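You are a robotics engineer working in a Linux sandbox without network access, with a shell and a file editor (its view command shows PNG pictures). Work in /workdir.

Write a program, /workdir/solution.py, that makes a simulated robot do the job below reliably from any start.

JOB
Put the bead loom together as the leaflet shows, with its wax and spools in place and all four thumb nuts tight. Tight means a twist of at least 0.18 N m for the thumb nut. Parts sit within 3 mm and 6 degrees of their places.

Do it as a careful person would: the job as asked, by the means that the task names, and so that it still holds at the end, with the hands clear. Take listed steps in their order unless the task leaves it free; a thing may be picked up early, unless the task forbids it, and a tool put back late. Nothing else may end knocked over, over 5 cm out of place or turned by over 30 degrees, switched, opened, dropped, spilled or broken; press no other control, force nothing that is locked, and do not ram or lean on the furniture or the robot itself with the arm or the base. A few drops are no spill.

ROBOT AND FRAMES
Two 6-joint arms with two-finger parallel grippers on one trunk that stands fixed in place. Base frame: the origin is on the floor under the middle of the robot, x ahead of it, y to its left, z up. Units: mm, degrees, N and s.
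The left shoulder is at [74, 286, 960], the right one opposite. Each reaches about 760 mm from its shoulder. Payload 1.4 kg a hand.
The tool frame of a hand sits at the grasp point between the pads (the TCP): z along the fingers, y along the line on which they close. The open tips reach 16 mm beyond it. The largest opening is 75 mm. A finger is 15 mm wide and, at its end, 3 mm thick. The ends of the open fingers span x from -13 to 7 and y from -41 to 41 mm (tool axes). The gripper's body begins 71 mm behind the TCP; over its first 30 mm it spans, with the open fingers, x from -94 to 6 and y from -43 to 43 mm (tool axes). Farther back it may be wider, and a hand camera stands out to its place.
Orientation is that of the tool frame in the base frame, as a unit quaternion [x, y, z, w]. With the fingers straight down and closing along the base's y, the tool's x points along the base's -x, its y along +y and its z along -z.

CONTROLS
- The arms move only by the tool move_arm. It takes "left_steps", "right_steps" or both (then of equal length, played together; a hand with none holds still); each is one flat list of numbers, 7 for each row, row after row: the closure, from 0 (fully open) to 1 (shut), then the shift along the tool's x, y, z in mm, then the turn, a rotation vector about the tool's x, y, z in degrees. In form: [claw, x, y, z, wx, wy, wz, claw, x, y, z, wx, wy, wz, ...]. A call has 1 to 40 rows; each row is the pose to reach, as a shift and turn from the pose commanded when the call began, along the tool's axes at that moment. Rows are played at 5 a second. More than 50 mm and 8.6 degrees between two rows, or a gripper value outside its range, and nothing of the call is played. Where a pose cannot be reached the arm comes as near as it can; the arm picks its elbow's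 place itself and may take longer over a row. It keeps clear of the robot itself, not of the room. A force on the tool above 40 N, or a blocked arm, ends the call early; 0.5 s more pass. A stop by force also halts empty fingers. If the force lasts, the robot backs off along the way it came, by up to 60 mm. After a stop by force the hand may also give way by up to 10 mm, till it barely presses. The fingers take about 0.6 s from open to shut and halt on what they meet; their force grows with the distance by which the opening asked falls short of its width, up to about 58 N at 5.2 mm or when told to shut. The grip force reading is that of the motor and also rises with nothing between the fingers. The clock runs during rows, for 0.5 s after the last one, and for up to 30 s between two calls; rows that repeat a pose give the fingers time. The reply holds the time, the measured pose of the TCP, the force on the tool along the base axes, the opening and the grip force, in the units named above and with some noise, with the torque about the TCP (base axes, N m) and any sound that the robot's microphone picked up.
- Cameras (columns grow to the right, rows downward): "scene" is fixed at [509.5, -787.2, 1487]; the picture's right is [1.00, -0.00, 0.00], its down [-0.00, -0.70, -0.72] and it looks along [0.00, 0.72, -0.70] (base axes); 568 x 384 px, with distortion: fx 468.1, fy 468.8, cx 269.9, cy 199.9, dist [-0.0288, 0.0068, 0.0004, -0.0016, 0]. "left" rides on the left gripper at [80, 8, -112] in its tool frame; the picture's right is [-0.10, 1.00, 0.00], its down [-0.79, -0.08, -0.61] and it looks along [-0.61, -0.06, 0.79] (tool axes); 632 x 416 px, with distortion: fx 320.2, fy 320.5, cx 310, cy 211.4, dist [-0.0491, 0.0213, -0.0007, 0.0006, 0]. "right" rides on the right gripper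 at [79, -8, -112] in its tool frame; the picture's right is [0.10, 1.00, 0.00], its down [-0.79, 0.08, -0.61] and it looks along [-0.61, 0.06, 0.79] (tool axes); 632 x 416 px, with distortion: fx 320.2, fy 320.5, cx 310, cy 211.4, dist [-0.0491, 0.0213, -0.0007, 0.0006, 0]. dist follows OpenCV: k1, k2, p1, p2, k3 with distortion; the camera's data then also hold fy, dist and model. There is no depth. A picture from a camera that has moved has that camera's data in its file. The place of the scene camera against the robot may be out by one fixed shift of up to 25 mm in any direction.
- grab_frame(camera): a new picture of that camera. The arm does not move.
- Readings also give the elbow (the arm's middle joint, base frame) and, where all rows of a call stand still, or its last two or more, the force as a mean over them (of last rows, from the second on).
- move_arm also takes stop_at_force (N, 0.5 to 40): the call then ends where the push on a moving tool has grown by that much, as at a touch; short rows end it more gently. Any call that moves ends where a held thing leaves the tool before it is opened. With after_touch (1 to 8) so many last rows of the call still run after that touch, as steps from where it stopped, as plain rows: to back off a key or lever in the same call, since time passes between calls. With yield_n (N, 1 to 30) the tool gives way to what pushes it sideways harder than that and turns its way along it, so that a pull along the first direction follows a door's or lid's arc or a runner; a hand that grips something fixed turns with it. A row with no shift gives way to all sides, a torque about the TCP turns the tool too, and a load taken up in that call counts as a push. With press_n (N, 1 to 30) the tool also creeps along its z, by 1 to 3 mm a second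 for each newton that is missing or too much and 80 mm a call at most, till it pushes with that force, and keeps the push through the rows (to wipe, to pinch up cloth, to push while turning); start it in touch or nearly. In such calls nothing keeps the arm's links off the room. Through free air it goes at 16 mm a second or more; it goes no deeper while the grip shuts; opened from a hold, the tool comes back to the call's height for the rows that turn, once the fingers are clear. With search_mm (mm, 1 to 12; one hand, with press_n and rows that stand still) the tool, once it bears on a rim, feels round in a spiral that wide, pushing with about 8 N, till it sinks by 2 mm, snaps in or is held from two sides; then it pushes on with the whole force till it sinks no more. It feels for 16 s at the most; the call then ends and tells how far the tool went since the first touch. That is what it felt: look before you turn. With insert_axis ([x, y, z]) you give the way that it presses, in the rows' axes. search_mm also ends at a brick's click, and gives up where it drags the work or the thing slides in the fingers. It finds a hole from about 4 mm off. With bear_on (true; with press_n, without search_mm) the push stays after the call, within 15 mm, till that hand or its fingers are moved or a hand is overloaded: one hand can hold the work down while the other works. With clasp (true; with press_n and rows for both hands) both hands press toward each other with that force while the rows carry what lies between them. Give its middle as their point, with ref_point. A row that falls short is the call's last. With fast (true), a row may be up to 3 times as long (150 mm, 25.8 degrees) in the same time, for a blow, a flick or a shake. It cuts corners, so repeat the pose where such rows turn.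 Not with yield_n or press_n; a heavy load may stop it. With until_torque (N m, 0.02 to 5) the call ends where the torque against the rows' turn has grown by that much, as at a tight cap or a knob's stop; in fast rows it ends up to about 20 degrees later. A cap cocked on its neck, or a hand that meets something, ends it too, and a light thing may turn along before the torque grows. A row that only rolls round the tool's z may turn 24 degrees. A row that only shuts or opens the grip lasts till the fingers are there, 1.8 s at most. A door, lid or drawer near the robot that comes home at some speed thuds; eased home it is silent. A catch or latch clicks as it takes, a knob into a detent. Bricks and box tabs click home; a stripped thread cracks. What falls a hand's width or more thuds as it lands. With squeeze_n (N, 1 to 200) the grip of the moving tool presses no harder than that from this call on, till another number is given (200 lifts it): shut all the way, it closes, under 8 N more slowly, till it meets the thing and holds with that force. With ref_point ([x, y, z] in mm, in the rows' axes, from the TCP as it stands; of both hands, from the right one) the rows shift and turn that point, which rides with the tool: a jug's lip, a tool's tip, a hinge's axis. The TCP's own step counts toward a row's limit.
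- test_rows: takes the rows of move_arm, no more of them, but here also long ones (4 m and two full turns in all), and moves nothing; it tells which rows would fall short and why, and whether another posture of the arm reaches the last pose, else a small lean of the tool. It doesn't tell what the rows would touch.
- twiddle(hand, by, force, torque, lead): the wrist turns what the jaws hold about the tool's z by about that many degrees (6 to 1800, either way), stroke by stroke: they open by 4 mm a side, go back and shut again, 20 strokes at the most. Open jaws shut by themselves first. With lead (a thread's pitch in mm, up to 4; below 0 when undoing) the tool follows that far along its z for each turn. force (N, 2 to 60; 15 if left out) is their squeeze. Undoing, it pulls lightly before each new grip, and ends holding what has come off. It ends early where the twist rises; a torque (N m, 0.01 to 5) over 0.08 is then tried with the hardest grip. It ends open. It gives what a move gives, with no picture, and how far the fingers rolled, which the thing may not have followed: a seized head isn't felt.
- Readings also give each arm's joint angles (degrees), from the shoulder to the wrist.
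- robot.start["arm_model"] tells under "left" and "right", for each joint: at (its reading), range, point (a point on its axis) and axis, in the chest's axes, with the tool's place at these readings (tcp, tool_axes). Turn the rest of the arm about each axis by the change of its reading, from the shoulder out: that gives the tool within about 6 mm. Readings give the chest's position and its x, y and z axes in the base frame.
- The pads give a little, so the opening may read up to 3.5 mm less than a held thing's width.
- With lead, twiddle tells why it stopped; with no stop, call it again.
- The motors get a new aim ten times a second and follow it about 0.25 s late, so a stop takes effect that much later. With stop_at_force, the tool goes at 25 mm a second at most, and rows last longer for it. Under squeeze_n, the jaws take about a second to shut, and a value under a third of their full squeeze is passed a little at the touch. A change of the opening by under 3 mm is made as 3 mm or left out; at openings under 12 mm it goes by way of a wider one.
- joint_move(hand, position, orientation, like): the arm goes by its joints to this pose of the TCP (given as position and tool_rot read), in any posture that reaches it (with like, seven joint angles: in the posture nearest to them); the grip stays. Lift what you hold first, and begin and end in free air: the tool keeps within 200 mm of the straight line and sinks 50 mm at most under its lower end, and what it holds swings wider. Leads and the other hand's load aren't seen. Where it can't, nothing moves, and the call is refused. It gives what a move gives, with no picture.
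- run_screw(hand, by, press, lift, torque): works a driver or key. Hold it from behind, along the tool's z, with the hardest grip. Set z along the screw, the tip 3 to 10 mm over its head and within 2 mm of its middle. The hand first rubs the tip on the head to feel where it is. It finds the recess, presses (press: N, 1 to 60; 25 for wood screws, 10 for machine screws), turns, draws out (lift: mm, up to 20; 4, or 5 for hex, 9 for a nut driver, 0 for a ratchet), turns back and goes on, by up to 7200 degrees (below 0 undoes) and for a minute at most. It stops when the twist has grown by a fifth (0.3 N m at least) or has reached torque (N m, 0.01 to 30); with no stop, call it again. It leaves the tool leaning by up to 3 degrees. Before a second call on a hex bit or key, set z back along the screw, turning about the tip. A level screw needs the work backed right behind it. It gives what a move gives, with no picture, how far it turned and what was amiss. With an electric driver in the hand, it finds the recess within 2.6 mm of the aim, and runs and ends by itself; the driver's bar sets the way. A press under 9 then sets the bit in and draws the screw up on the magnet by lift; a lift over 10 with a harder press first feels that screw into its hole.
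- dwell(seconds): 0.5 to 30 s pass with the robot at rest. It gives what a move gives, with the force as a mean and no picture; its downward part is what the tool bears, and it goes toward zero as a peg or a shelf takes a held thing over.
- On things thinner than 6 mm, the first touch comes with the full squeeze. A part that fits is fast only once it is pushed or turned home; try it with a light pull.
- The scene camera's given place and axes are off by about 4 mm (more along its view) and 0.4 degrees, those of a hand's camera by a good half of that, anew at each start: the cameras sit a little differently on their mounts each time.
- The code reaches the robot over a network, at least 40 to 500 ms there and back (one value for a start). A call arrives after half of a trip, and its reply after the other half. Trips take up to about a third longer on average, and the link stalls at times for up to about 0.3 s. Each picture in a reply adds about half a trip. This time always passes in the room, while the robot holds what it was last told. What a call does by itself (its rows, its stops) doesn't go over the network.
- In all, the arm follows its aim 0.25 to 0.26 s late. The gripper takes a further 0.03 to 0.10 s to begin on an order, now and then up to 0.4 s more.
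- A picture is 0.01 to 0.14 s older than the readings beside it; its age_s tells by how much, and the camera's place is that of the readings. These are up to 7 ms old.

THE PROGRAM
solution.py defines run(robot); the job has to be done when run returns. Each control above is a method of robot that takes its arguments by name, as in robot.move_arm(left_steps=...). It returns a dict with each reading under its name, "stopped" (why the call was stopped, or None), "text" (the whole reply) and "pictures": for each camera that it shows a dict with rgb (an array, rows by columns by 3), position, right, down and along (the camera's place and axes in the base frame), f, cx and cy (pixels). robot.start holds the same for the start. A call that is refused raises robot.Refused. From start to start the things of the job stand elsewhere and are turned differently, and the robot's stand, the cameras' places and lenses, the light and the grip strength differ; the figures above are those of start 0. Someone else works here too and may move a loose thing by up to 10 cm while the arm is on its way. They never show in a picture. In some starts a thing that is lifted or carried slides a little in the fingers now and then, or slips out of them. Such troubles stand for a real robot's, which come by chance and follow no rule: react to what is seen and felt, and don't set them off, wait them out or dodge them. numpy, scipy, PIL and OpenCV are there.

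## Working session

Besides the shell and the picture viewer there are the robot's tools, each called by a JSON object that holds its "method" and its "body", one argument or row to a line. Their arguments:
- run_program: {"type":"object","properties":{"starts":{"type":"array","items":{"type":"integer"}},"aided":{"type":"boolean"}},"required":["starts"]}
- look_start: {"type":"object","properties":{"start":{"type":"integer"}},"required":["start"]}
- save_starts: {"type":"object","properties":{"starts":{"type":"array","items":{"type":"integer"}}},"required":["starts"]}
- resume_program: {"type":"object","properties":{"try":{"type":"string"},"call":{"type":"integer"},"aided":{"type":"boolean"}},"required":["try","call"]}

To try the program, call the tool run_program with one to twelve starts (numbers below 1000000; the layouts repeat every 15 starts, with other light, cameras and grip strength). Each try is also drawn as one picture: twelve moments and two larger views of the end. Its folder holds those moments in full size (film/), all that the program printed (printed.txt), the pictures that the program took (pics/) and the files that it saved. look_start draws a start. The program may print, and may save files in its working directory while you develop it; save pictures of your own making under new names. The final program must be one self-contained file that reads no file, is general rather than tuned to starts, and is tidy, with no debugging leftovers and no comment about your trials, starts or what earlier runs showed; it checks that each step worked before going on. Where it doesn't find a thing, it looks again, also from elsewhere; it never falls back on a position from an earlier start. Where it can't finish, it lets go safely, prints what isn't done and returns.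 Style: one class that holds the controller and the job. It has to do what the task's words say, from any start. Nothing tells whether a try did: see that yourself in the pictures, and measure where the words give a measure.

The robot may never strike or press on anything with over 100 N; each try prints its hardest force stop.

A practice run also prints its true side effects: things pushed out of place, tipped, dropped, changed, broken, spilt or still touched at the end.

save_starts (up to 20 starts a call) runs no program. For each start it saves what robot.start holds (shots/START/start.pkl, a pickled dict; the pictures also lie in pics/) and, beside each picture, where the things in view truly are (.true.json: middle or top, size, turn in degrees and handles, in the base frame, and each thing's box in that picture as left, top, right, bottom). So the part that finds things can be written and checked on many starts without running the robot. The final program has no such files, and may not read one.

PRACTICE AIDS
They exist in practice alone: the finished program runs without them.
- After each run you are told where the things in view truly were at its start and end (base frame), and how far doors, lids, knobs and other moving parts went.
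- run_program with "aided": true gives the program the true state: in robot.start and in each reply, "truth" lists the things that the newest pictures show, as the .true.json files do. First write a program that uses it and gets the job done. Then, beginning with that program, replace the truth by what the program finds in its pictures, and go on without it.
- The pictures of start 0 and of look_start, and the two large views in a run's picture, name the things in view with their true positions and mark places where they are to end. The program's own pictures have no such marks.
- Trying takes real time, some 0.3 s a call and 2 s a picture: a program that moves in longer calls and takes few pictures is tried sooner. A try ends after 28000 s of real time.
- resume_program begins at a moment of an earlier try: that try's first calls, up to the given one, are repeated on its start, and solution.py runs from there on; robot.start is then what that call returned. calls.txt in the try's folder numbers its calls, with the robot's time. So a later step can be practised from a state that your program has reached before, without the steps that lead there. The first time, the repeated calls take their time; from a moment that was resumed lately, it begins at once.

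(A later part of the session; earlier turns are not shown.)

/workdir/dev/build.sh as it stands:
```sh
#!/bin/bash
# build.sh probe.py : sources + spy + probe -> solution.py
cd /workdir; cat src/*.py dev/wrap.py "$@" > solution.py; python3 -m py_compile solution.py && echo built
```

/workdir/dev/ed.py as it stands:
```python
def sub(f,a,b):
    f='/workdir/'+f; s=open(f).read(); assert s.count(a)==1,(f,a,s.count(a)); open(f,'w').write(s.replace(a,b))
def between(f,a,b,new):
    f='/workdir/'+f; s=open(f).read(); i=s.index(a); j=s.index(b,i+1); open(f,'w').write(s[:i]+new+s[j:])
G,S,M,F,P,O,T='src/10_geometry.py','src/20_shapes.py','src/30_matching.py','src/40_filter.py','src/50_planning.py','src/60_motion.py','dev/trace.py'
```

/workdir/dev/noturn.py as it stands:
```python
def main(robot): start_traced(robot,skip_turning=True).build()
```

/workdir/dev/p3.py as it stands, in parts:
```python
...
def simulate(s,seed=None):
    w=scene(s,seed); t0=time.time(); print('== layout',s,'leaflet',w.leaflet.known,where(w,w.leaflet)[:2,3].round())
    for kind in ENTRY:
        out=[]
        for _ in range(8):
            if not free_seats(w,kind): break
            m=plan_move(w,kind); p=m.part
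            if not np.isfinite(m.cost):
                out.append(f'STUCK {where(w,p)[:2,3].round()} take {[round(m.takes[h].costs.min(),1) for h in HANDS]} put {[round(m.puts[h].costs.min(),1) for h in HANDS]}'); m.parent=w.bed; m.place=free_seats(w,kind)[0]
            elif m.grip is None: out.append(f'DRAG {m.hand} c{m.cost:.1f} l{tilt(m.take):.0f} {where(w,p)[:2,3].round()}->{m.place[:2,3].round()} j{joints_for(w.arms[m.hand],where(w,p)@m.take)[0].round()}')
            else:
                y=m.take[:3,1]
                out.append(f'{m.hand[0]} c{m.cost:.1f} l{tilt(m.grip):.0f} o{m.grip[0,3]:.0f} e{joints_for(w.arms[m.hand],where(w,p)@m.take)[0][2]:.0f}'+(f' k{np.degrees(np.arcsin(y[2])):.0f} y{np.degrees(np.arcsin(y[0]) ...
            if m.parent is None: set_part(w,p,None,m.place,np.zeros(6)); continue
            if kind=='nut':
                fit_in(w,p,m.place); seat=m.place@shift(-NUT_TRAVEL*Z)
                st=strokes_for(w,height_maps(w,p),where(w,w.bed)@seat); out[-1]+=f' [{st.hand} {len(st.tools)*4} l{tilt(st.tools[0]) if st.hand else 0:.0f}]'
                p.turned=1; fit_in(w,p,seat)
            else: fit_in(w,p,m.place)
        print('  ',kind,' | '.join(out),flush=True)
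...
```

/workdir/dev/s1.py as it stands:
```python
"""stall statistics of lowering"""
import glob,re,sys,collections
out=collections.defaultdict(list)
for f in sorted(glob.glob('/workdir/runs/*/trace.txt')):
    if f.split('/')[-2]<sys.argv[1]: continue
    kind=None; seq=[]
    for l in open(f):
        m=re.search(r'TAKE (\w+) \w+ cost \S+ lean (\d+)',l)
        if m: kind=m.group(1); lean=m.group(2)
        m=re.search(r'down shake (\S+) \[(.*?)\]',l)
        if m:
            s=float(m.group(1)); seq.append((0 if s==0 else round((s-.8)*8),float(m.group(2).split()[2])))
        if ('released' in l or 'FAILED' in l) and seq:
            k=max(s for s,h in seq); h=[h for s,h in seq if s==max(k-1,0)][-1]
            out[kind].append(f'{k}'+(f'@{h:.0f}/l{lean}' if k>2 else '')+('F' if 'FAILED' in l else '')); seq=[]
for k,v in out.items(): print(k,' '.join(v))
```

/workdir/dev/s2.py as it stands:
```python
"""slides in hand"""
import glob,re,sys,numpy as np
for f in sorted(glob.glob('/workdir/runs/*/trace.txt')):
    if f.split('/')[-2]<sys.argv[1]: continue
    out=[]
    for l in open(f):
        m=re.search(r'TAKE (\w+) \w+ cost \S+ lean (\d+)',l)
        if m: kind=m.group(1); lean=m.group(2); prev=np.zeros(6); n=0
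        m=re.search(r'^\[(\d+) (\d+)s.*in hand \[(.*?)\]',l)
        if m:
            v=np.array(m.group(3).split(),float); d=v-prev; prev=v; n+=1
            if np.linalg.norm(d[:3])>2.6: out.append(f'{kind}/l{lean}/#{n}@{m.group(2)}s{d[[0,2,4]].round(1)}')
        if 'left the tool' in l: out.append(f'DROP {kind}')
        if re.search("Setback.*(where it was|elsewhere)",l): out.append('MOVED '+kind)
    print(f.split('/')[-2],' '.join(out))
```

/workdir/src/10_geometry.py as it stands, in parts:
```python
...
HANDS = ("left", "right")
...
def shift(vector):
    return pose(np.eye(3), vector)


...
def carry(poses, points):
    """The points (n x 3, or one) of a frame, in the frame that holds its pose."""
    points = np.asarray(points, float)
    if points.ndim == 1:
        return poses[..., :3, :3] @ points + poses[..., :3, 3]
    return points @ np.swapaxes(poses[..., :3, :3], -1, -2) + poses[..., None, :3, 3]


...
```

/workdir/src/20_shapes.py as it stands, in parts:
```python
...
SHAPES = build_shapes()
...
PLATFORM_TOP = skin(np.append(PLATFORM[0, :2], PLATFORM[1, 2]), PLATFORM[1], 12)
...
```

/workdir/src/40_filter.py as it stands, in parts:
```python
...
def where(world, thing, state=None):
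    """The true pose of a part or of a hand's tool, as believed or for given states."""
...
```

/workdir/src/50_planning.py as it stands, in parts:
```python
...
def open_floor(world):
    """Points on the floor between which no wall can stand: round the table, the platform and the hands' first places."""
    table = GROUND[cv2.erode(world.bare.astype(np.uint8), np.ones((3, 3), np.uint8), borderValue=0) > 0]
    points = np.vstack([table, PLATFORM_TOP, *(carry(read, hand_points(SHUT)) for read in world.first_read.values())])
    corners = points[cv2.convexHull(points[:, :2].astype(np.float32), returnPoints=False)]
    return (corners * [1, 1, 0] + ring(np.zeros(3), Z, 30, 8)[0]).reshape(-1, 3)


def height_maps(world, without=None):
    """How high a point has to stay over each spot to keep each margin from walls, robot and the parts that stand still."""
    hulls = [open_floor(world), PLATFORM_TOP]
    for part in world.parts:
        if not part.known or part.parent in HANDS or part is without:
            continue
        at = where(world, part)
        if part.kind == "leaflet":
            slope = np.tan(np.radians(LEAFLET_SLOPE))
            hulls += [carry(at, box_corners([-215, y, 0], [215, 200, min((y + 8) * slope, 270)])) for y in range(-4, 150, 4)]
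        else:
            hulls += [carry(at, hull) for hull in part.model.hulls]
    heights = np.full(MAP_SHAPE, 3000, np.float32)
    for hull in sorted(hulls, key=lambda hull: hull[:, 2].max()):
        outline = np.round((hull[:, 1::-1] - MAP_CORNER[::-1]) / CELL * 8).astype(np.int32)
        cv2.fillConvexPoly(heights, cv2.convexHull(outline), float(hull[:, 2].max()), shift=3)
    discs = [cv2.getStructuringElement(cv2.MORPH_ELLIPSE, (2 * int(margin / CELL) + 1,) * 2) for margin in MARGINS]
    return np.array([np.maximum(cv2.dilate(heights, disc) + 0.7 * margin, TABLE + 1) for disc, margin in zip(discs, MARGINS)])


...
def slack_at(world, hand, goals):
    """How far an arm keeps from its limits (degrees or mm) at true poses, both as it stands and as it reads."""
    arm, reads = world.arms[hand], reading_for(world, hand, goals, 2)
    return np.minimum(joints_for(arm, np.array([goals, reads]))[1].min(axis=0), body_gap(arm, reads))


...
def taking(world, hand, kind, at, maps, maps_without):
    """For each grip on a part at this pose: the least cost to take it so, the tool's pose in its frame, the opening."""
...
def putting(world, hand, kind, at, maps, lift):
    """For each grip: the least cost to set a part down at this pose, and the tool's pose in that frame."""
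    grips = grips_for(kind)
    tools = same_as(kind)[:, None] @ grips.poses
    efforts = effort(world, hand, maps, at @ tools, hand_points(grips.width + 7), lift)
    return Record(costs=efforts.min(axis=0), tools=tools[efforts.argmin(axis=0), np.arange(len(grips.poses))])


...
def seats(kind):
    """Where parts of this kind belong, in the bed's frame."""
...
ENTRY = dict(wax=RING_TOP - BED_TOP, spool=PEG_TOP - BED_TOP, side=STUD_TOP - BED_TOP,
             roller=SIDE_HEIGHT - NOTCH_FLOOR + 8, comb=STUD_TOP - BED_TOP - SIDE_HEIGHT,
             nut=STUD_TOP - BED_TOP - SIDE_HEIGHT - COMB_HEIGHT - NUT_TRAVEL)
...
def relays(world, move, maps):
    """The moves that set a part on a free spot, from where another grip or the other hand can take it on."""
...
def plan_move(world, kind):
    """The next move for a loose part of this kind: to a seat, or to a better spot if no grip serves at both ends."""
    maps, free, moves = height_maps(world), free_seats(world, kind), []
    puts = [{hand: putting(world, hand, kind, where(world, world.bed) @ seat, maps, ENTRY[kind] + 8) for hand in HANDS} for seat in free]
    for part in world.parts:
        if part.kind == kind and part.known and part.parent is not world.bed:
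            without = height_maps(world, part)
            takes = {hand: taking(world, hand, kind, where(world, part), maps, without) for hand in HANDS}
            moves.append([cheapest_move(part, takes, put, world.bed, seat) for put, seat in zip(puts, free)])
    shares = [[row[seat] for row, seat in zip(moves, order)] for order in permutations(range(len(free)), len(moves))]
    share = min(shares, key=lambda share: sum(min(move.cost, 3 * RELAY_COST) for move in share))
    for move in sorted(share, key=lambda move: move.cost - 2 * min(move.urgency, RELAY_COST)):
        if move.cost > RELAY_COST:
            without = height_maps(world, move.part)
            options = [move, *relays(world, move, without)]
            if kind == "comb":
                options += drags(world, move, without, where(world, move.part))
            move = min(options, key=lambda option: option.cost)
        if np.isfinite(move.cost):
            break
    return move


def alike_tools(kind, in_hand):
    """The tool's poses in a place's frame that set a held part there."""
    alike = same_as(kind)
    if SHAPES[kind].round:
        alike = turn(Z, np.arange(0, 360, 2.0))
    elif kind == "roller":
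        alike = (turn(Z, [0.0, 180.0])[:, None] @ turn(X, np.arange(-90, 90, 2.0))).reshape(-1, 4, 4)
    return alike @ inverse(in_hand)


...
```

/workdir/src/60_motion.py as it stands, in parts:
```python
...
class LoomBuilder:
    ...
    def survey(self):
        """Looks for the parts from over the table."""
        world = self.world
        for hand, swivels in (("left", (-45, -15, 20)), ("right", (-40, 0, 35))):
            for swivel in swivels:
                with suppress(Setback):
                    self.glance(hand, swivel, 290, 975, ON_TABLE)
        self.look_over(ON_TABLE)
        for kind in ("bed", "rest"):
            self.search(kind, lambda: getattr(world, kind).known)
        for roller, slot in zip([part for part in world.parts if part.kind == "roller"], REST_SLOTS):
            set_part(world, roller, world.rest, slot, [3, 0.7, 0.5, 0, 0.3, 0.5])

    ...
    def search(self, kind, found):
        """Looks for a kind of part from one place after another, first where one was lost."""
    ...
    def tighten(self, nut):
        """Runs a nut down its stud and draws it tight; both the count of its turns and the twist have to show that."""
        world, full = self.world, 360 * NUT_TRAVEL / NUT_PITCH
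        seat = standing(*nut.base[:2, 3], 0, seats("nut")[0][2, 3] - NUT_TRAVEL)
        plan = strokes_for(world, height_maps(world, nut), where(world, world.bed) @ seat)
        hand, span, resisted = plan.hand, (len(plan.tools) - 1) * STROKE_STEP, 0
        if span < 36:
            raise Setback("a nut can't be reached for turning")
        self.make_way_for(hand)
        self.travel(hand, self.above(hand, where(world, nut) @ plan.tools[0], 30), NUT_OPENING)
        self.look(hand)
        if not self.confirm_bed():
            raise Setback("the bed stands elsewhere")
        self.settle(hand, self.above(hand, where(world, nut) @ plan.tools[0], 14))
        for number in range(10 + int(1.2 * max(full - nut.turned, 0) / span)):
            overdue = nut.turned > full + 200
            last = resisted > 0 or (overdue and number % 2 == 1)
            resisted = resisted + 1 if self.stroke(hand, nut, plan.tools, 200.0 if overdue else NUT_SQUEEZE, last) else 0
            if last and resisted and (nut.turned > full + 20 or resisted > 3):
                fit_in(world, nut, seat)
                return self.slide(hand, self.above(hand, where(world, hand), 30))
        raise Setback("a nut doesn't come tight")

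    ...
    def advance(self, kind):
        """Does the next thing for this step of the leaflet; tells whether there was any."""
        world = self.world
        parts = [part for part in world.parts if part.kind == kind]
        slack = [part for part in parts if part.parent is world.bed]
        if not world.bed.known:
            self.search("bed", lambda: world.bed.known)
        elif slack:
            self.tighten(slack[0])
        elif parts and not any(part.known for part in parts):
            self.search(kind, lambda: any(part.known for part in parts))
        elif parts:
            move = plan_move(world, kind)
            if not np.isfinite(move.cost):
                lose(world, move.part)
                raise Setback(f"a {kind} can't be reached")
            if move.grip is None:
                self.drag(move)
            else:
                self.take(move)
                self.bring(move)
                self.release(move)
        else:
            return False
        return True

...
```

```bash
cd /workdir/dev && cat > /tmp/e.py <<'EOF'
from ed import *
sub(P,'''def height_maps(world, without=None):
    """How high a point has to stay over each spot to keep each margin from walls, robot and the parts that stand still."""
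    hulls = [open_floor(world), PLATFORM_TOP]
    for part in world.parts:
        if not part.known or part.parent in HANDS or part is without:''','''def height_maps(world, without=(), extra=()):
    """How high a point has to stay over each spot to keep each margin from walls, robot and the parts that stand still."""
    hulls = [open_floor(world), PLATFORM_TOP, *extra]
    for part in world.parts:
        if not part.known or part.parent in HANDS or any(part is other for other in without):''')
sub(P,"without = height_maps(world, part)","without = height_maps(world, [part])")
sub(P,"without = height_maps(world, move.part)","without = height_maps(world, [move.part])")
sub(O,"height_maps(world, nut)","height_maps(world, [nut])")
sub('dev/p3.py',"height_maps(w,p)","height_maps(w,[p])")
sub('dev/p3.py',"m=plan_move(w,kind); p=m.part","m=(kind=='side' and plan_clearing(w)) or plan_move(w,kind); p=m.part")
sub(P,'''def alike_tools(''','''def plan_clearing(world):
    """A move that gets a nut or comb bar away from where the finished loom would wall it in, if there is any such."""
    bed, now = where(world, world.bed), height_maps(world)
    loom = [carry(bed @ seat, hull) for kind in ENTRY for seat in seats(kind) for hull in SHAPES[kind].hulls]
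    loose = [part for part in world.parts if part.kind in ENTRY and part.known]
    later = height_maps(world, loose, loom)
    for part in loose:
        at = where(world, part)
        if part.kind in ("comb", "nut") and np.linalg.norm((at - bed)[:2, 3]) < 300:
            takes, walled = ({hand: taking(world, hand, part.kind, at, maps, later) for hand in HANDS} for maps in (now, later))
            if min(walled[hand].costs.min() for hand in HANDS) > 5 + min(takes[hand].costs.min() for hand in HANDS):
                puts = {hand: putting(world, hand, part.kind, bed @ seats(part.kind)[0], now, 25) for hand in HANDS}
                moves = relays(world, Record(part=part, takes=takes, puts=puts), height_maps(world, [part], loom))
                return min((move for move in moves if np.isfinite(move.cost)), key=lambda move: move.cost, default=None)
    return None


def alike_tools(''')
sub(O,'''            move = plan_move(world, kind)
''','''            move = (kind == "side" and plan_clearing(world)) or plan_move(world, kind)
''')
sub(O,'''        for roller, slot in zip(''','''        with suppress(Setback):
            self.search("nut", lambda: all(part.known for part in world.parts if part.kind == "nut"))
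        for roller, slot in zip(''')
EOF
PYTHONPATH=. python3 /tmp/e.py; (for s in 13:1 13:2 10:1 11:1 6:2 8:1 3:1 4:2; do echo $s; done | xargs -P 2 -I{} sh -c 'OMP_NUM_THREADS=1 python3 p3.py {} > /tmp/p3_{}.txt 2>&1'); for s in 13:1 13:2 10:1 11:1 6:2 8:1 3:1 4:2; do grep -E "==|side|roller|nut|Error|line" /tmp/p3_$s.txt | cut -c1-220; done; cd ..; dev/build.sh dev/trace.py dev/noturn.py
```

```text
== layout 13 leaflet True [ 631. -194.]
   side r c5.8 l20 o1 e137 k0 y72 SPOT[ 270. -407.] | r c1.0 l14 o17 e75 k0 y0 | r c2.2 l20 o-28 e62 k-8 y0
   roller r c1.1 l0 o-13 e84 | l c1.1 l0 o-13 e120
   nut r c1.0 l0 o-3 e136 [right 244 l0] | r c1.3 l0 o-3 e149 [right 240 l0] | r c1.3 l14 o-5 e146 [right 240 l0] | r c1.6 l20 o1 e128 [right 240 l0]
== layout 13 leaflet True [ 631. -194.]
   side r c6.6 l10 o-1 e144 k0 y84 SPOT[ 270. -407.] | r c1.0 l14 o17 e75 k0 y-0 | r c2.0 l14 o-27 e55 k-8 y0
   roller l c1.3 l10 o-12 e101 | r c1.4 l8 o-4 e65
   nut r c1.0 l0 o-3 e136 [right 244 l0] | r c1.5 l20 o1 e126 [right 248 l0] | r c2.4 l20 o1 e158 [right 244 l0] | r c3.0 l8 o-4 e152 [right 244 l0]
== layout 10 leaflet True [614. 192.]
   side l c0.9 l14 o17 e123 k0 y0 | l c2.0 l32 o-29 e59 k0 y-0
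   roller l c6.4 l20 o20 e138 SPOT[421. 460.] | l c1.3 l10 o-12 e138 | l c1.2 l20 o-6 e101
   nut r c1.2 l0 o-3 e117 [right 232 l10] | l c1.1 l0 o-3 e97 [left 244 l0] | l c1.3 l0 o-3 e64 [left 244 l0] | r c2.1 l26 o-7 e72 [left 136 l36]
== layout 11 leaflet True [ 681. -119.]
   side r c1.1 l14 o17 e71 k0 y-0 | l c1.8 l20 o-28 e57 k0 y0
   roller l c1.3 l14 o-5 e136 | l c0.8 l8 o-4 e133
   nut r c1.5 l0 o-3 e148 [left 240 l0] | r c1.1 l0 o-3 e100 [right 228 l10] | r c1.0 l0 o-3 e125 [right 240 l0] | l c1.4 l14 o-5 e73 [left 232 l10]
== layout 6 leaflet True [709. 194.]
   side l c3.7 l14 o-27 e57 k-16 y-0 | r c5.7 l44 o-30 e51 k-16 y-0
   roller l c0.9 l8 o-4 e84 | l c1.1 l20 o-6 e96
   nut r c1.5 l10 o-1 e108 [left 240 l0] | l c1.4 l10 o-1 e128 [left 148 l28] | l c1.3 l0 o-3 e94 [left 228 l10] | l c1.1 l0 o-3 e79 [left 240 l0]
== layout 8 leaflet True [714. 134.]
   side l c5.0 l20 o-28 e42 k-16 y-0 | l c6.0 l55 o-30 e40 k8 y0
   roller l c0.8 l8 o-4 e100 | l c1.0 l20 o-6 e110
   nut l c1.5 l10 o-1 e123 [left 148 l28] | l c1.1 l0 o-3 e99 [left 240 l0] | l c1.3 l10 o-1 e107 [left 232 l10] | l c1.2 l0 o-3 e69 [left 240 l0]
== layout 3 leaflet True [623. 215.]
   side l c1.2 l14 o-27 e111 k0 y-0 | l c3.5 l50 o-30 e57 k0 y0
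   roller l c1.5 l10 o-12 e139 | l c6.5 l20 o10 e138 SPOT[423. 409.] | l c1.4 l14 o-5 e106
   nut r c1.2 l10 o-1 e118 [right 232 l10] | l c1.1 l0 o-3 e100 [left 236 l0] | l c1.1 l0 o-3 e88 [left 240 l0] | r c2.1 l32 o-8 e123 [left 108 l44]
== layout 4 leaflet True [647. 141.]
   side l c1.0 l14 o17 e112 k0 y-0 | l c3.6 l50 o-30 e54 k0 y0
   roller l c1.3 l8 o-14 e139 | l c1.4 l10 o-2 e144
   nut r c1.1 l0 o-3 e108 [right 244 l0] | l c1.2 l0 o-3 e66 [left 240 l0] | r c1.0 l20 o-6 e127 [right 240 l0] | r c2.5 l38 o-9 e59 [right 144 l20]
built
```

```bash
cd /workdir/dev && cat > /tmp/e.py <<'EOF'
from ed import *
between(O,'''        raised = shift(np.linspace(height, 0, 12)''','''    def stance''','''        raised = shift(np.linspace(0, height, 12)[:, None] * Z) @ goal
        slack = slack_at(self.world, hand, raised)
        fine = (slack > 1.5) & (np.minimum.accumulate(slack) > min(slack[0], 0) - 4)
        return raised[np.flatnonzero(fine).max(initial=0)]

''')
EOF
PYTHONPATH=. python3 /tmp/e.py; cd ..; dev/build.sh dev/trace.py dev/noturn.py
```

```text
built
```

{"method": "run_program", "body": {
  "starts": [25,28,20,31,32,33,34,35],
  "aided": true
}}

```text
start 25: the program ran to its end; ended at 939 s after 535 calls; force stops 0; side effects: none; picture: runs/031_start25/film.png
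truly, at the start (base frame, mm): loom bed middle [423.0, 48.0, 784.0], turned -46.0 degrees; thread wax middle [468.0, -243.0, 750.0], turned 130.0 degrees; warp spool middle [482.0, -170.0, 760.0], turned 139.0 degrees; loom side middle [373.0, 300.0, 763.0], turned -60.0 degrees; warp roller middle [206.0, 214.0, 763.0], turned -53.0 degrees; comb bar middle [638.0, -69.0, 749.0], turned 27.0 degrees; warp spool middle [530.0, -261.0, 760.0], turned -78.0 degrees; loom side middle [620.0, 71.0, 763.0], turned 139.0 degrees; warp roller middle [243.0, 167.0, 763.0], turned -53.0 degrees; comb bar middle [599.0, -357.0, 749.0], turned -77.0 degrees; thumb nut middle [388.0, -68.0, 748.0], turned 41.0 degrees; thumb nut middle [264.0, -7.0, 748.0], turned 65.0 degrees; thumb nut middle [316.0, -100.0, 748.0], turned 18.0 degrees; thumb nut middle [582.0, -155.0, 748.0], turned 14.0 degrees; roller rest middle [224.0, 191.0, 753.0], turned -53.0 degrees
truly, at the end (base frame, mm): loom bed middle [423.0, 49.0, 784.0], turned -46.0 degrees; thread wax middle [423.0, 49.0, 768.0], turned 167.0 degrees; warp spool middle [390.0, 85.0, 778.0], turned -26.0 degrees; loom side middle [387.0, 14.0, 781.0], turned -46.0 degrees; warp roller middle [506.0, -37.0, 789.0], turned -46.0 degrees; comb bar middle [368.0, 107.0, 813.0], turned 134.0 degrees; warp spool middle [457.0, 13.0, 778.0], turned 162.0 degrees; loom side middle [460.0, 83.0, 781.0], turned 134.0 degrees; warp roller middle [341.0, 132.0, 789.0], turned -46.0 degrees; comb bar middle [479.0, -9.0, 813.0], turned -46.0 degrees; thumb nut middle [332.0, 72.0, 830.0], turned -173.0 degrees; thumb nut middle [404.0, 141.0, 830.0], turned 143.0 degrees; thumb nut middle [442.0, -44.0, 830.0], turned 177.0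 degrees; thumb nut middle [514.0, 26.0, 824.0], turned 14.0 degrees; sealed bead pot middle [389.0, 629.0, 779.0], turned -45.0 degrees; sealed bead pot middle [318.0, 686.0, 779.0], turned -45.0 degrees
Setback: the comb isn't where it was.
The loom is assembled.
real time 1156 cpu 134

start 28: the program ran to its end; ended at 669 s after 393 calls; force stops 0; side effects: none; picture: runs/031_start28/film.png
truly, at the start (base frame, mm): loom bed middle [360.0, -210.0, 784.0], turned -90.0 degrees; thread wax middle [258.0, -475.0, 750.0], turned 11.0 degrees; warp spool middle [385.0, -558.0, 760.0], turned -30.0 degrees; loom side middle [537.0, -26.0, 763.0], turned 91.0 degrees; warp roller middle [298.0, 121.0, 763.0], turned -100.0 degrees; comb bar middle [397.0, -447.0, 749.0], turned 64.0 degrees; warp spool middle [255.0, -571.0, 760.0], turned 71.0 degrees; loom side middle [520.0, -321.0, 763.0], turned -94.0 degrees; warp roller middle [287.0, 62.0, 763.0], turned -100.0 degrees; comb bar middle [485.0, -563.0, 749.0], turned 177.0 degrees; thumb nut middle [241.0, -224.0, 748.0], turned -4.0 degrees; thumb nut middle [209.0, -410.0, 748.0], turned 148.0 degrees; thumb nut middle [217.0, -278.0, 748.0], turned 119.0 degrees; thumb nut middle [241.0, -148.0, 748.0], turned -104.0 degrees; roller rest middle [293.0, 93.0, 753.0], turned -100.0 degrees
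truly, at the end (base frame, mm): loom bed middle [359.0, -211.0, 784.0], turned -90.0 degrees; thread wax middle [359.0, -210.0, 768.0], turned 75.0 degrees; warp spool middle [359.0, -162.0, 778.0], turned -130.0 degrees; loom side middle [410.0, -211.0, 781.0], turned 90.0 degrees; warp roller middle [358.0, -94.0, 789.0], turned -90.0 degrees; comb bar middle [360.0, -291.0, 813.0], turned 90.0 degrees; warp spool middle [360.0, -260.0, 778.0], turned -79.0 degrees; loom side middle [309.0, -212.0, 781.0], turned -90.0 degrees; warp roller middle [360.0, -329.0, 789.0], turned -90.0 degrees; thumb nut middle [410.0, -291.0, 830.0], turned 20.0 degrees; thumb nut middle [409.0, -131.0, 830.0], turned 64.0 degrees; thumb nut middle [310.0, -291.0, 830.0], turned -96.0 degrees; thumb nut middle [309.0, -131.0, 830.0], turned -40.0 degrees; roller rest middle [292.0, 91.0, 753.0], turned -101.0 degrees
Setback: the wax isn't where it was.
The loom is assembled.
real time 766 cpu 112

start 20: the program ran to its end; ended at 872 s after 524 calls; force stops 0; side effects: none; picture: runs/031_start20/film.png
truly, at the start (base frame, mm): loom bed middle [470.0, -133.0, 784.0], turned -102.0 degrees; thread wax middle [609.0, -461.0, 750.0], turned -80.0 degrees; warp spool middle [348.0, -485.0, 760.0], turned 162.0 degrees; loom side middle [617.0, -28.0, 763.0], turned -87.0 degrees; warp roller middle [469.0, 175.0, 763.0], turned -87.0 degrees; comb bar middle [401.0, -360.0, 749.0], turned 109.0 degrees; warp spool middle [534.0, -549.0, 760.0], turned 95.0 degrees; loom side middle [655.0, -377.0, 763.0], turned 16.0 degrees; warp roller middle [472.0, 115.0, 763.0], turned -87.0 degrees; comb bar middle [425.0, -574.0, 749.0], turned -85.0 degrees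; thumb nut middle [299.0, -40.0, 748.0], turned 18.0 degrees; thumb nut middle [308.0, -311.0, 748.0], turned -92.0 degrees; thumb nut middle [328.0, -423.0, 748.0], turned 82.0 degrees; thumb nut middle [316.0, -134.0, 748.0], turned 73.0 degrees; roller rest middle [470.0, 146.0, 753.0], turned -87.0 degrees
truly, at the end (base frame, mm): loom bed middle [469.0, -133.0, 784.0], turned -102.0 degrees; thread wax middle [469.0, -133.0, 768.0], turned -39.0 degrees; warp spool middle [459.0, -181.0, 778.0], turned 11.0 degrees; loom side middle [420.0, -123.0, 781.0], turned -102.0 degrees; warp roller middle [493.0, -19.0, 789.0], turned -102.0 degrees; comb bar middle [453.0, -211.0, 813.0], turned 78.0 degrees; warp spool middle [479.0, -85.0, 778.0], turned 149.0 degrees; loom side middle [518.0, -144.0, 781.0], turned 78.0 degrees; warp roller middle [445.0, -250.0, 789.0], turned -102.0 degrees; comb bar middle [487.0, -55.0, 813.0], turned -102.0 degrees; thumb nut middle [404.0, -201.0, 830.0], turned 37.0 degrees; thumb nut middle [501.0, -222.0, 830.0], turned -170.0 degrees; roller rest middle [470.0, 142.0, 753.0], turned -87.0 degrees
The loom is assembled.
real time 1077 cpu 134

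start 31: the program ran to its end; ended at 830 s after 418 calls; force stops 0; side effects: none; picture: runs/031_start31/film.png
truly, at the start (base frame, mm): loom bed middle [460.0, 240.0, 784.0], turned -90.0 degrees; thread wax middle [546.0, 45.0, 750.0], turned -18.0 degrees; warp spool middle [334.0, 98.0, 760.0], turned -72.0 degrees; loom side middle [652.0, 281.0, 763.0], turned 102.0 degrees; warp roller middle [378.0, 563.0, 763.0], turned -78.0 degrees; comb bar middle [425.0, -4.0, 749.0], turned 158.0 degrees; warp spool middle [397.0, -113.0, 760.0], turned -139.0 degrees; loom side middle [620.0, -57.0, 763.0], turned 91.0 degrees; warp roller middle [391.0, 505.0, 763.0], turned -78.0 degrees; comb bar middle [468.0, -208.0, 749.0], turned 103.0 degrees; thumb nut middle [313.0, 378.0, 748.0], turned 86.0 degrees; thumb nut middle [300.0, 285.0, 748.0], turned -147.0 degrees; thumb nut middle [317.0, 232.0, 748.0], turned -59.0 degrees; thumb nut middle [308.0, -18.0, 748.0], turned -84.0 degrees; roller rest middle [385.0, 535.0, 753.0], turned -78.0 degrees
truly, at the end (base frame, mm): loom bed middle [460.0, 240.0, 784.0], turned -90.0 degrees; warp spool middle [460.0, 289.0, 778.0], turned 163.0 degrees; loom side middle [411.0, 240.0, 781.0], turned 90.0 degrees; warp roller middle [461.0, 122.0, 789.0], turned -90.0 degrees; comb bar middle [460.0, 321.0, 813.0], turned -90.0 degrees; loom side middle [511.0, 240.0, 781.0], turned 90.0 degrees; warp roller middle [461.0, 358.0, 789.0], turned -90.0 degrees; thumb nut middle [510.0, 320.0, 830.0], turned 36.0 degrees; thumb nut middle [410.0, 320.0, 830.0], turned 91.0 degrees; roller rest middle [385.0, 532.0, 753.0], turned -78.0 degrees
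The loom is assembled.
real time 866 cpu 120

start 32: the program ran to its end; ended at 937 s after 526 calls; force stops 0; side effects: none; picture: runs/031_start32/film.png
truly, at the start (base frame, mm): loom bed middle [453.0, -17.0, 784.0], turned -41.0 degrees; thread wax middle [652.0, -390.0, 750.0], turned 45.0 degrees; warp spool middle [653.0, -100.0, 760.0], turned -63.0 degrees; loom side middle [560.0, 146.0, 763.0], turned 139.0 degrees; warp roller middle [266.0, 207.0, 763.0], turned -39.0 degrees; comb bar middle [706.0, -283.0, 749.0], turned -24.0 degrees; warp spool middle [571.0, -333.0, 760.0], turned 131.0 degrees; loom side middle [620.0, 7.0, 763.0], turned -44.0 degrees; warp roller middle [313.0, 170.0, 763.0], turned -39.0 degrees; comb bar middle [675.0, -223.0, 749.0], turned -45.0 degrees; thumb nut middle [515.0, -228.0, 748.0], turned 165.0 degrees; thumb nut middle [563.0, -256.0, 748.0], turned -68.0 degrees; thumb nut middle [471.0, 145.0, 748.0], turned 71.0 degrees; thumb nut middle [634.0, -342.0, 748.0], turned 143.0 degrees; roller rest middle [289.0, 189.0, 753.0], turned -39.0 degrees
truly, at the end (base frame, mm): loom bed middle [453.0, -17.0, 784.0], turned -41.0 degrees; thread wax middle [453.0, -18.0, 768.0], turned 87.0 degrees; warp spool middle [489.0, -50.0, 778.0], turned -68.0 degrees; loom side middle [420.0, -55.0, 781.0], turned 139.0 degrees; warp roller middle [365.0, 61.0, 789.0], turned 139.0 degrees; comb bar middle [514.0, -70.0, 813.0], turned -41.0 degrees; warp spool middle [416.0, 15.0, 778.0], turned 174.0 degrees; loom side middle [486.0, 20.0, 781.0], turned -41.0 degrees; warp roller middle [541.0, -96.0, 789.0], turned -41.0 degrees; comb bar middle [394.0, 36.0, 813.0], turned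 -41.0 degrees; thumb nut middle [360.0, -2.0, 830.0], turned 151.0 degrees; thumb nut middle [480.0, -108.0, 830.0], turned -121.0 degrees; thumb nut middle [426.0, 73.0, 830.0], turned -5.0 degrees; thumb nut middle [546.0, -33.0, 824.0], turned 149.0 degrees; sealed bead pot middle [389.0, 615.0, 779.0], turned -45.0 degrees; sealed bead pot middle [460.0, 559.0, 779.0], turned -45.0 degrees
The loom is assembled.
real time 1179 cpu 118

start 33: the program ran to its end; ended at 1260 s after 611 calls; force stops 0; side effects: none; picture: runs/031_start33/film.png
truly, at the start (base frame, mm): loom bed middle [462.0, 23.0, 784.0], turned 132.0 degrees; thread wax middle [494.0, -273.0, 750.0], turned -11.0 degrees; warp spool middle [313.0, -128.0, 760.0], turned 122.0 degrees; loom side middle [444.0, 218.0, 763.0], turned 144.0 degrees; warp roller middle [207.0, 233.0, 763.0], turned -57.0 degrees; comb bar middle [593.0, -210.0, 749.0], turned -35.0 degrees; warp spool middle [720.0, -207.0, 760.0], turned 71.0 degrees; loom side middle [660.0, -16.0, 763.0], turned -44.0 degrees; warp roller middle [240.0, 183.0, 763.0], turned -57.0 degrees; comb bar middle [651.0, -415.0, 749.0], turned -120.0 degrees; thumb nut middle [293.0, 16.0, 748.0], turned 124.0 degrees; thumb nut middle [287.0, -76.0, 748.0], turned 44.0 degrees; thumb nut middle [337.0, -21.0, 748.0], turned 59.0 degrees; thumb nut middle [373.0, -59.0, 748.0], turned 96.0 degrees; roller rest middle [223.0, 209.0, 753.0], turned -57.0 degrees
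truly, at the end (base frame, mm): loom bed middle [462.0, 24.0, 784.0], turned 131.0 degrees; thread wax middle [462.0, 24.0, 768.0], turned 26.0 degrees; warp spool middle [429.0, 61.0, 778.0], turned 145.0 degrees; loom side middle [425.0, -10.0, 781.0], turned 131.0 degrees; warp roller middle [540.0, -66.0, 789.0], turned -48.0 degrees; comb bar middle [408.0, 83.0, 813.0], turned -48.0 degrees; warp spool middle [494.0, -13.0, 778.0], turned 67.0 degrees; loom side middle [500.0, 57.0, 781.0], turned -49.0 degrees; warp roller middle [383.0, 111.0, 789.0], turned -48.0 degrees; comb bar middle [514.0, -37.0, 813.0], turned -49.0 degrees; thumb nut middle [372.0, 51.0, 830.0], turned 39.0 degrees; thumb nut middle [477.0, -70.0, 830.0], turned 12.0 degrees; thumb nut middle [447.0, 117.0, 830.0], turned -159.0 degrees; thumb nut middle [552.0, -3.0, 824.0], turned 24.0 degrees; sealed bead pot middle [353.0, 651.0, 779.0], turned -45.0 degrees; sealed bead pot middle [424.0, 594.0, 779.0], turned -45.0 degrees
[87 189s]   LOWER FAILED
The loom is assembled.
real time 1467 cpu 149

start 34: the program ran to its end; ended at 889 s after 508 calls; force stops 0; side effects: none; picture: runs/031_start34/film.png
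truly, at the start (base frame, mm): loom bed middle [404.0, -9.0, 784.0], turned 128.0 degrees; thread wax middle [570.0, -300.0, 750.0], turned 127.0 degrees; warp spool middle [615.0, -386.0, 760.0], turned -62.0 degrees; loom side middle [410.0, 271.0, 763.0], turned 125.0 degrees; warp roller middle [242.0, 235.0, 763.0], turned -37.0 degrees; comb bar middle [614.0, -228.0, 749.0], turned -153.0 degrees; warp spool middle [520.0, -247.0, 760.0], turned -127.0 degrees; loom side middle [664.0, -8.0, 763.0], turned -48.0 degrees; warp roller middle [290.0, 199.0, 763.0], turned -37.0 degrees; comb bar middle [657.0, -134.0, 749.0], turned 49.0 degrees; thumb nut middle [406.0, -214.0, 748.0], turned -85.0 degrees; thumb nut middle [292.0, -83.0, 748.0], turned -37.0 degrees; thumb nut middle [508.0, 107.0, 748.0], turned 175.0 degrees; thumb nut middle [679.0, -304.0, 748.0], turned -132.0 degrees; roller rest middle [265.0, 217.0, 753.0], turned -37.0 degrees
truly, at the end (base frame, mm): loom bed middle [404.0, -10.0, 784.0], turned 128.0 degrees; warp spool middle [373.0, 29.0, 778.0], turned -5.0 degrees; loom side middle [365.0, -41.0, 781.0], turned 128.0 degrees; warp roller middle [332.0, 82.0, 789.0], turned -52.0 degrees; comb bar middle [454.0, -73.0, 813.0], turned -52.0 degrees; loom side middle [444.0, 21.0, 781.0], turned -51.0 degrees; warp roller middle [478.0, -103.0, 789.0], turned -52.0 degrees; comb bar middle [355.0, 53.0, 813.0], turned 128.0 degrees; thumb nut middle [315.0, 23.0, 830.0], turned -123.0 degrees; thumb nut middle [414.0, -103.0, 830.0], turned -38.0 degrees; thumb nut middle [394.0, 84.0, 830.0], turned -64.0 degrees; roller rest middle [265.0, 217.0, 753.0], turned -37.0 degrees
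The loom is assembled.
real time 1081 cpu 133

start 35: the program ran to its end; ended at 785 s after 495 calls; force stops 0; side effects: none; picture: runs/031_start35/film.png
truly, at the start (base frame, mm): loom bed middle [470.0, -134.0, 784.0], turned -102.0 degrees; thread wax middle [608.0, -461.0, 750.0], turned -80.0 degrees; warp spool middle [348.0, -485.0, 760.0], turned 162.0 degrees; loom side middle [617.0, -28.0, 763.0], turned -87.0 degrees; warp roller middle [469.0, 175.0, 763.0], turned -87.0 degrees; comb bar middle [401.0, -360.0, 749.0], turned 109.0 degrees; warp spool middle [534.0, -550.0, 760.0], turned 95.0 degrees; loom side middle [655.0, -377.0, 763.0], turned 16.0 degrees; warp roller middle [472.0, 115.0, 763.0], turned -87.0 degrees; comb bar middle [425.0, -574.0, 749.0], turned -85.0 degrees; thumb nut middle [299.0, -40.0, 748.0], turned 18.0 degrees; thumb nut middle [308.0, -311.0, 748.0], turned -92.0 degrees; thumb nut middle [328.0, -423.0, 748.0], turned 82.0 degrees; thumb nut middle [316.0, -134.0, 748.0], turned 73.0 degrees; roller rest middle [470.0, 146.0, 753.0], turned -87.0 degrees
truly, at the end (base frame, mm): loom bed middle [471.0, -133.0, 784.0], turned -102.0 degrees; thread wax middle [470.0, -133.0, 768.0], turned -38.0 degrees; warp spool middle [461.0, -181.0, 778.0], turned -145.0 degrees; loom side middle [520.0, -143.0, 781.0], turned -103.0 degrees; warp roller middle [497.0, -18.0, 789.0], turned -102.0 degrees; comb bar middle [454.0, -210.0, 813.0], turned 78.0 degrees; warp spool middle [481.0, -86.0, 778.0], turned 149.0 degrees; loom side middle [422.0, -121.0, 781.0], turned 78.0 degrees; warp roller middle [446.0, -247.0, 789.0], turned -102.0 degrees; comb bar middle [487.0, -55.0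, 813.0], turned -102.0 degrees; thumb nut middle [537.0, -66.0, 824.0], turned -67.0 degrees; thumb nut middle [440.0, -44.0, 830.0], turned -147.0 degrees; thumb nut middle [503.0, -222.0, 830.0], turned -90.0 degrees; thumb nut middle [405.0, -200.0, 830.0], turned -175.0 degrees; roller rest middle [470.0, 141.0, 753.0], turned -87.0 degrees
[193 317s]   LOWER FAILED
The loom is assembled.
real time 1052 cpu 121
```

```bash
cd /workdir; cd dev; python3 s2.py 031 2>&1 | cut -c1-200 | tail -30; python3 s1.py 031 2>&1 | cut -c1-200 | tail -40
```

```text
031_start20 wax/l26/#1@49s[ 1.5  4.5 -0.6] spool/l20/#1@127s[ 2.4  2.7 -0.9]
031_start25 MOVED comb
031_start28 MOVED wax
031_start31 wax/l20/#1@56s[ 3.3  5.7 -0.9] spool/l20/#1@141s[ 1.9  2.4 -0.7]
031_start32 wax/l32/#1@46s[ 1.4  2.4 -0.7] spool/l38/#1@132s[ 1.9  3.8 -0.8] side/l38/#1@233s[1.4 2.2 0.2] comb/l50/#1@428s[ 6.1 -1.5 -1.9] nut/l32/#1@679s[-1.4 -2.2  0.6]
031_start33 spool/l14/#1@109s[ 2.8  2.5 -0.9] spool/l50/#1@159s[ 1.   3.8 -1.3]
031_start34 
031_start35 wax/l26/#1@45s[ 1.3  3.4 -0.6]
wax 1 0 0 1 0 0 0 0
spool 1 0 1 0 1 1 0 0 0 0 0 2F 2 1 0 0 0
side 1 0 1 0 0 0 0 1 1 0 0 1 0 0 0 0
roller 1 0 0 0 0 1 0 0 0 3@14/l10 0 0 0 1 0 1 0 7@24/l38F 0
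comb 0 0 0 1 0 0 0 1 0 0 0 1 0 0 1 0
nut 0 0 0 1 0 0 0 1 0 1 0 1 0 0 0 0 0 0 1 0 0 0 0 1 0 0 0 0 0 0 0 0 1
```

```bash
cd /workdir && awk '/TAKE roller/{n++} n==2' runs/031_start35/trace.txt | cut -c1-230 | head -40
```

```text
[162 260s] TAKE roller right cost 2.2 lean 38 grip [-7.  0.  7.] askew [0. 0.] at [471. 115. 762.] -> seat [-118.    0.] true ([472.0, 115.0, 763.0], -87.0, 9)
[167 276s]       settled in 2 F [-1.6, -1.5, 0.4]
[170 279s]   reached in 2 bed51 res79 rol52 err [-0.1 -0.1  0.2] elbow 63
        align 0.33 -> 0.47 [-3.5 -4.2  2.5 -0.3 -0.2 -0.1] 285
[173 282s]     load 0.62/350* 0.62/350 0.61/350  in hand [ 0.7 -0.1  2.4 -0.   0.5 -0. ] rel [  52.6 -357.3    7.2] a15.7 bed 0.48 ([469.0, 111.0, 796.0], -87.0, 9)
[173 282s]   taken, width 25.2 ([469.0, 111.0, 796.0], -87.0, 9)
        align 0.41 -> 0.59 [-2.3 -1.  -0.  -0.3  0.5  0.2] 454
[175 287s]     load 0.59/350* 0.58/350 0.58/346  in hand [ 0.7 -0.1  2.5  0.   0.4 -0. ] rel [ 4.4  0.6 53.7] a0.8 bed 0.54 ([440.0, -249.0, 842.0], -103.0, 49)
[177 293s]       settled in 2 F [-0.9, 0.2, -1.0]
[178 293s]     load 0.60/352* 0.59/353 0.60/351  in hand [ 0.6 -0.1  2.5  0.   0.4 -0. ] rel [ 0.3  0.5 39.8] a0.2 bed 0.55 ([444.0, -250.0, 828.0], -103.0, 49)
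[179 295s]       down shake 0.0 [-1.5 -1.  33.9] a0.4 F [-1.9, -0.3, 1.3] ([446.0, -250.0, 822.0], -102.0, 49)
[180 296s]       down shake 0.0 [-0.6 -0.4 29. ] a0.4 F [-0.6, -1.5, 3.4] ([446.0, -250.0, 818.0], -102.0, 49)
[181 297s]       down shake 0.0 [-2.6  0.7 24.9] a1.0 F [-2.2, 0.5, 3.6] ([447.0, -250.0, 814.0], -101.0, 49)
[182 299s]       down shake 0.0 [-3.4 -1.6 23.5] a2.1 F [-6.0, -2.1, 9.6] ([449.0, -249.0, 813.0], -99.0, 51)
[183 301s]       down shake 0.925 [-3.  -1.5 23.2] a2.7 F [-6.2, -1.7, 8.4] ([448.0, -249.0, 813.0], -99.0, 51)
        align 0.38 -> 0.61 [ 1.7 -0.3  1.1 -0.   0.3 -0.3] 470
[184 301s]     load 0.53/347 0.56/347* 0.55/350  in hand [ 0.4 -0.   2.6 -0.   0.8 -0.2] rel [-3.1 -0.5 25.2] a2.3 bed 0.58 ([448.0, -249.0, 813.0], -99.0, 51)
[185 304s]       down shake 1.05 [-2.3 -0.6 24.9] a2.8 F [-3.6, -3.8, 4.5] ([448.0, -249.0, 813.0], -98.0, 51)
[186 306s]       down shake 1.175 [-2.2 -0.6 24.4] a2.8 F [-4.9, -2.0, 6.4] ([448.0, -249.0, 813.0], -98.0, 51)
[187 306s]     load 0.54/348* 0.54/346 0.54/346  in hand [ 0.4 -0.   2.6  0.   0.8 -0.2] rel [-2.3 -0.4 24.8] a2.9 bed 0.59 ([448.0, -249.0, 813.0], -98.0, 51)
[188 310s]       down shake 1.3 [-2.  -0.4 24.4] a2.5 F [-4.0, -3.1, 4.7] ([448.0, -249.0, 813.0], -98.0, 51)
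[189 312s]       down shake 1.425 [-1.9 -0.6 24.1] a2.7 F [-5.9, -3.7, 5.9] ([448.0, -249.0, 813.0], -98.0, 51)
[190 312s]     load 0.54/346* 0.53/347 0.53/347  in hand [ 0.4 -0.1  2.7 -0.   0.6 -0.1] rel [-2.  -0.4 24.7] a3.0 bed 0.59 ([448.0, -249.0, 813.0], -98.0, 51)
[191 315s]       down shake 1.55 [-1.8 -0.3 24.1] a2.6 F [-4.9, -3.1, 5.9] ([448.0, -249.0, 813.0], -98.0, 51)
[192 317s]       down shake 1.675 [-1.4 -0.8 23.2] a2.8 F [-6.2, -1.9, 6.7] ([447.0, -249.0, 811.0], -97.0, 50)
[193 317s]     load 0.29/337 0.57/344* 0.56/346  in hand [ 0.3 -0.1  2.9 -0.1 -1.2  0.3] rel [-1.3 -0.7 23.4] a4.5 bed 0.59 ([447.0, -249.0, 811.0], -97.0, 50)
[193 317s]   LOWER FAILED
        align 0.46 -> 0.61 [-0.7  0.  -2.  -0.3 -0.4  0. ] 456
[195 320s]     load 0.57/360* 0.57/360 0.57/360  in hand [ 0.2 -0.1  3.  -0.1 -1.3  0.3] rel [-1.4 -1.5 45. ] a4.2 bed 0.57 ([446.0, -248.0, 833.0], -97.0, 50)
[197 323s]     load 0.59/359* 0.59/361 0.59/362  in hand [ 0.2 -0.1  3.  -0.1 -1.3  0.3] rel [-0.  -0.7 40.7] a0.1 bed 0.59 ([444.0, -248.0, 829.0], -102.0, 49)
[198 326s]       down shake 0.0 [-1.6 -0.3 35.1] a0.2 F [-1.1, 0.6, 3.7] ([446.0, -248.0, 823.0], -102.0, 49)
[199 327s]       down shake 0.0 [-0.3  0.  29.6] a0.2 F [4.3, -0.3, -3.5] ([445.0, -249.0, 818.0], -102.0, 49)
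[200 328s]       down shake 0.0 [ 0.4  0.7 25. ] a0.1 F [-0.9, 0.6, 0.3] ([444.0, -249.0, 813.0], -102.0, 49)
[201 329s]       down shake 0.0 [ 0.3  0.5 12.4] a0.1 F [-0.3, -0.9, 1.8] ([444.0, -249.0, 801.0], -102.0, 49)
[202 330s]       down shake 0.0 [-0.3  0.1  0.9] a0.4 F [-0.1, -0.1, 1.7] ([445.0, -249.0, 790.0], -101.0, 49)
        align 0.38 -> 0.60 [1.2 2.8 0.3 0.  0.  0. ] 598
[205 333s]   released bed58 com76 ([445.0, -248.0, 789.0], -102.0, 39) bed [([470.0, -133.0, 784.0], -102.0, 0)]
[205 333s] CHECKPOINT comb
[205 333s] TAKE comb right cost 1.1 lean 8 grip [-5.  0. 19.] askew [-0.  0.] at [ 400. -363.  740.] -> seat [-80.   0.] true ([401.0, -360.0, 749.0], 109.0, 0)
[209 344s]       settled in 2 F [-0.1, 0.1, -0.3]
```

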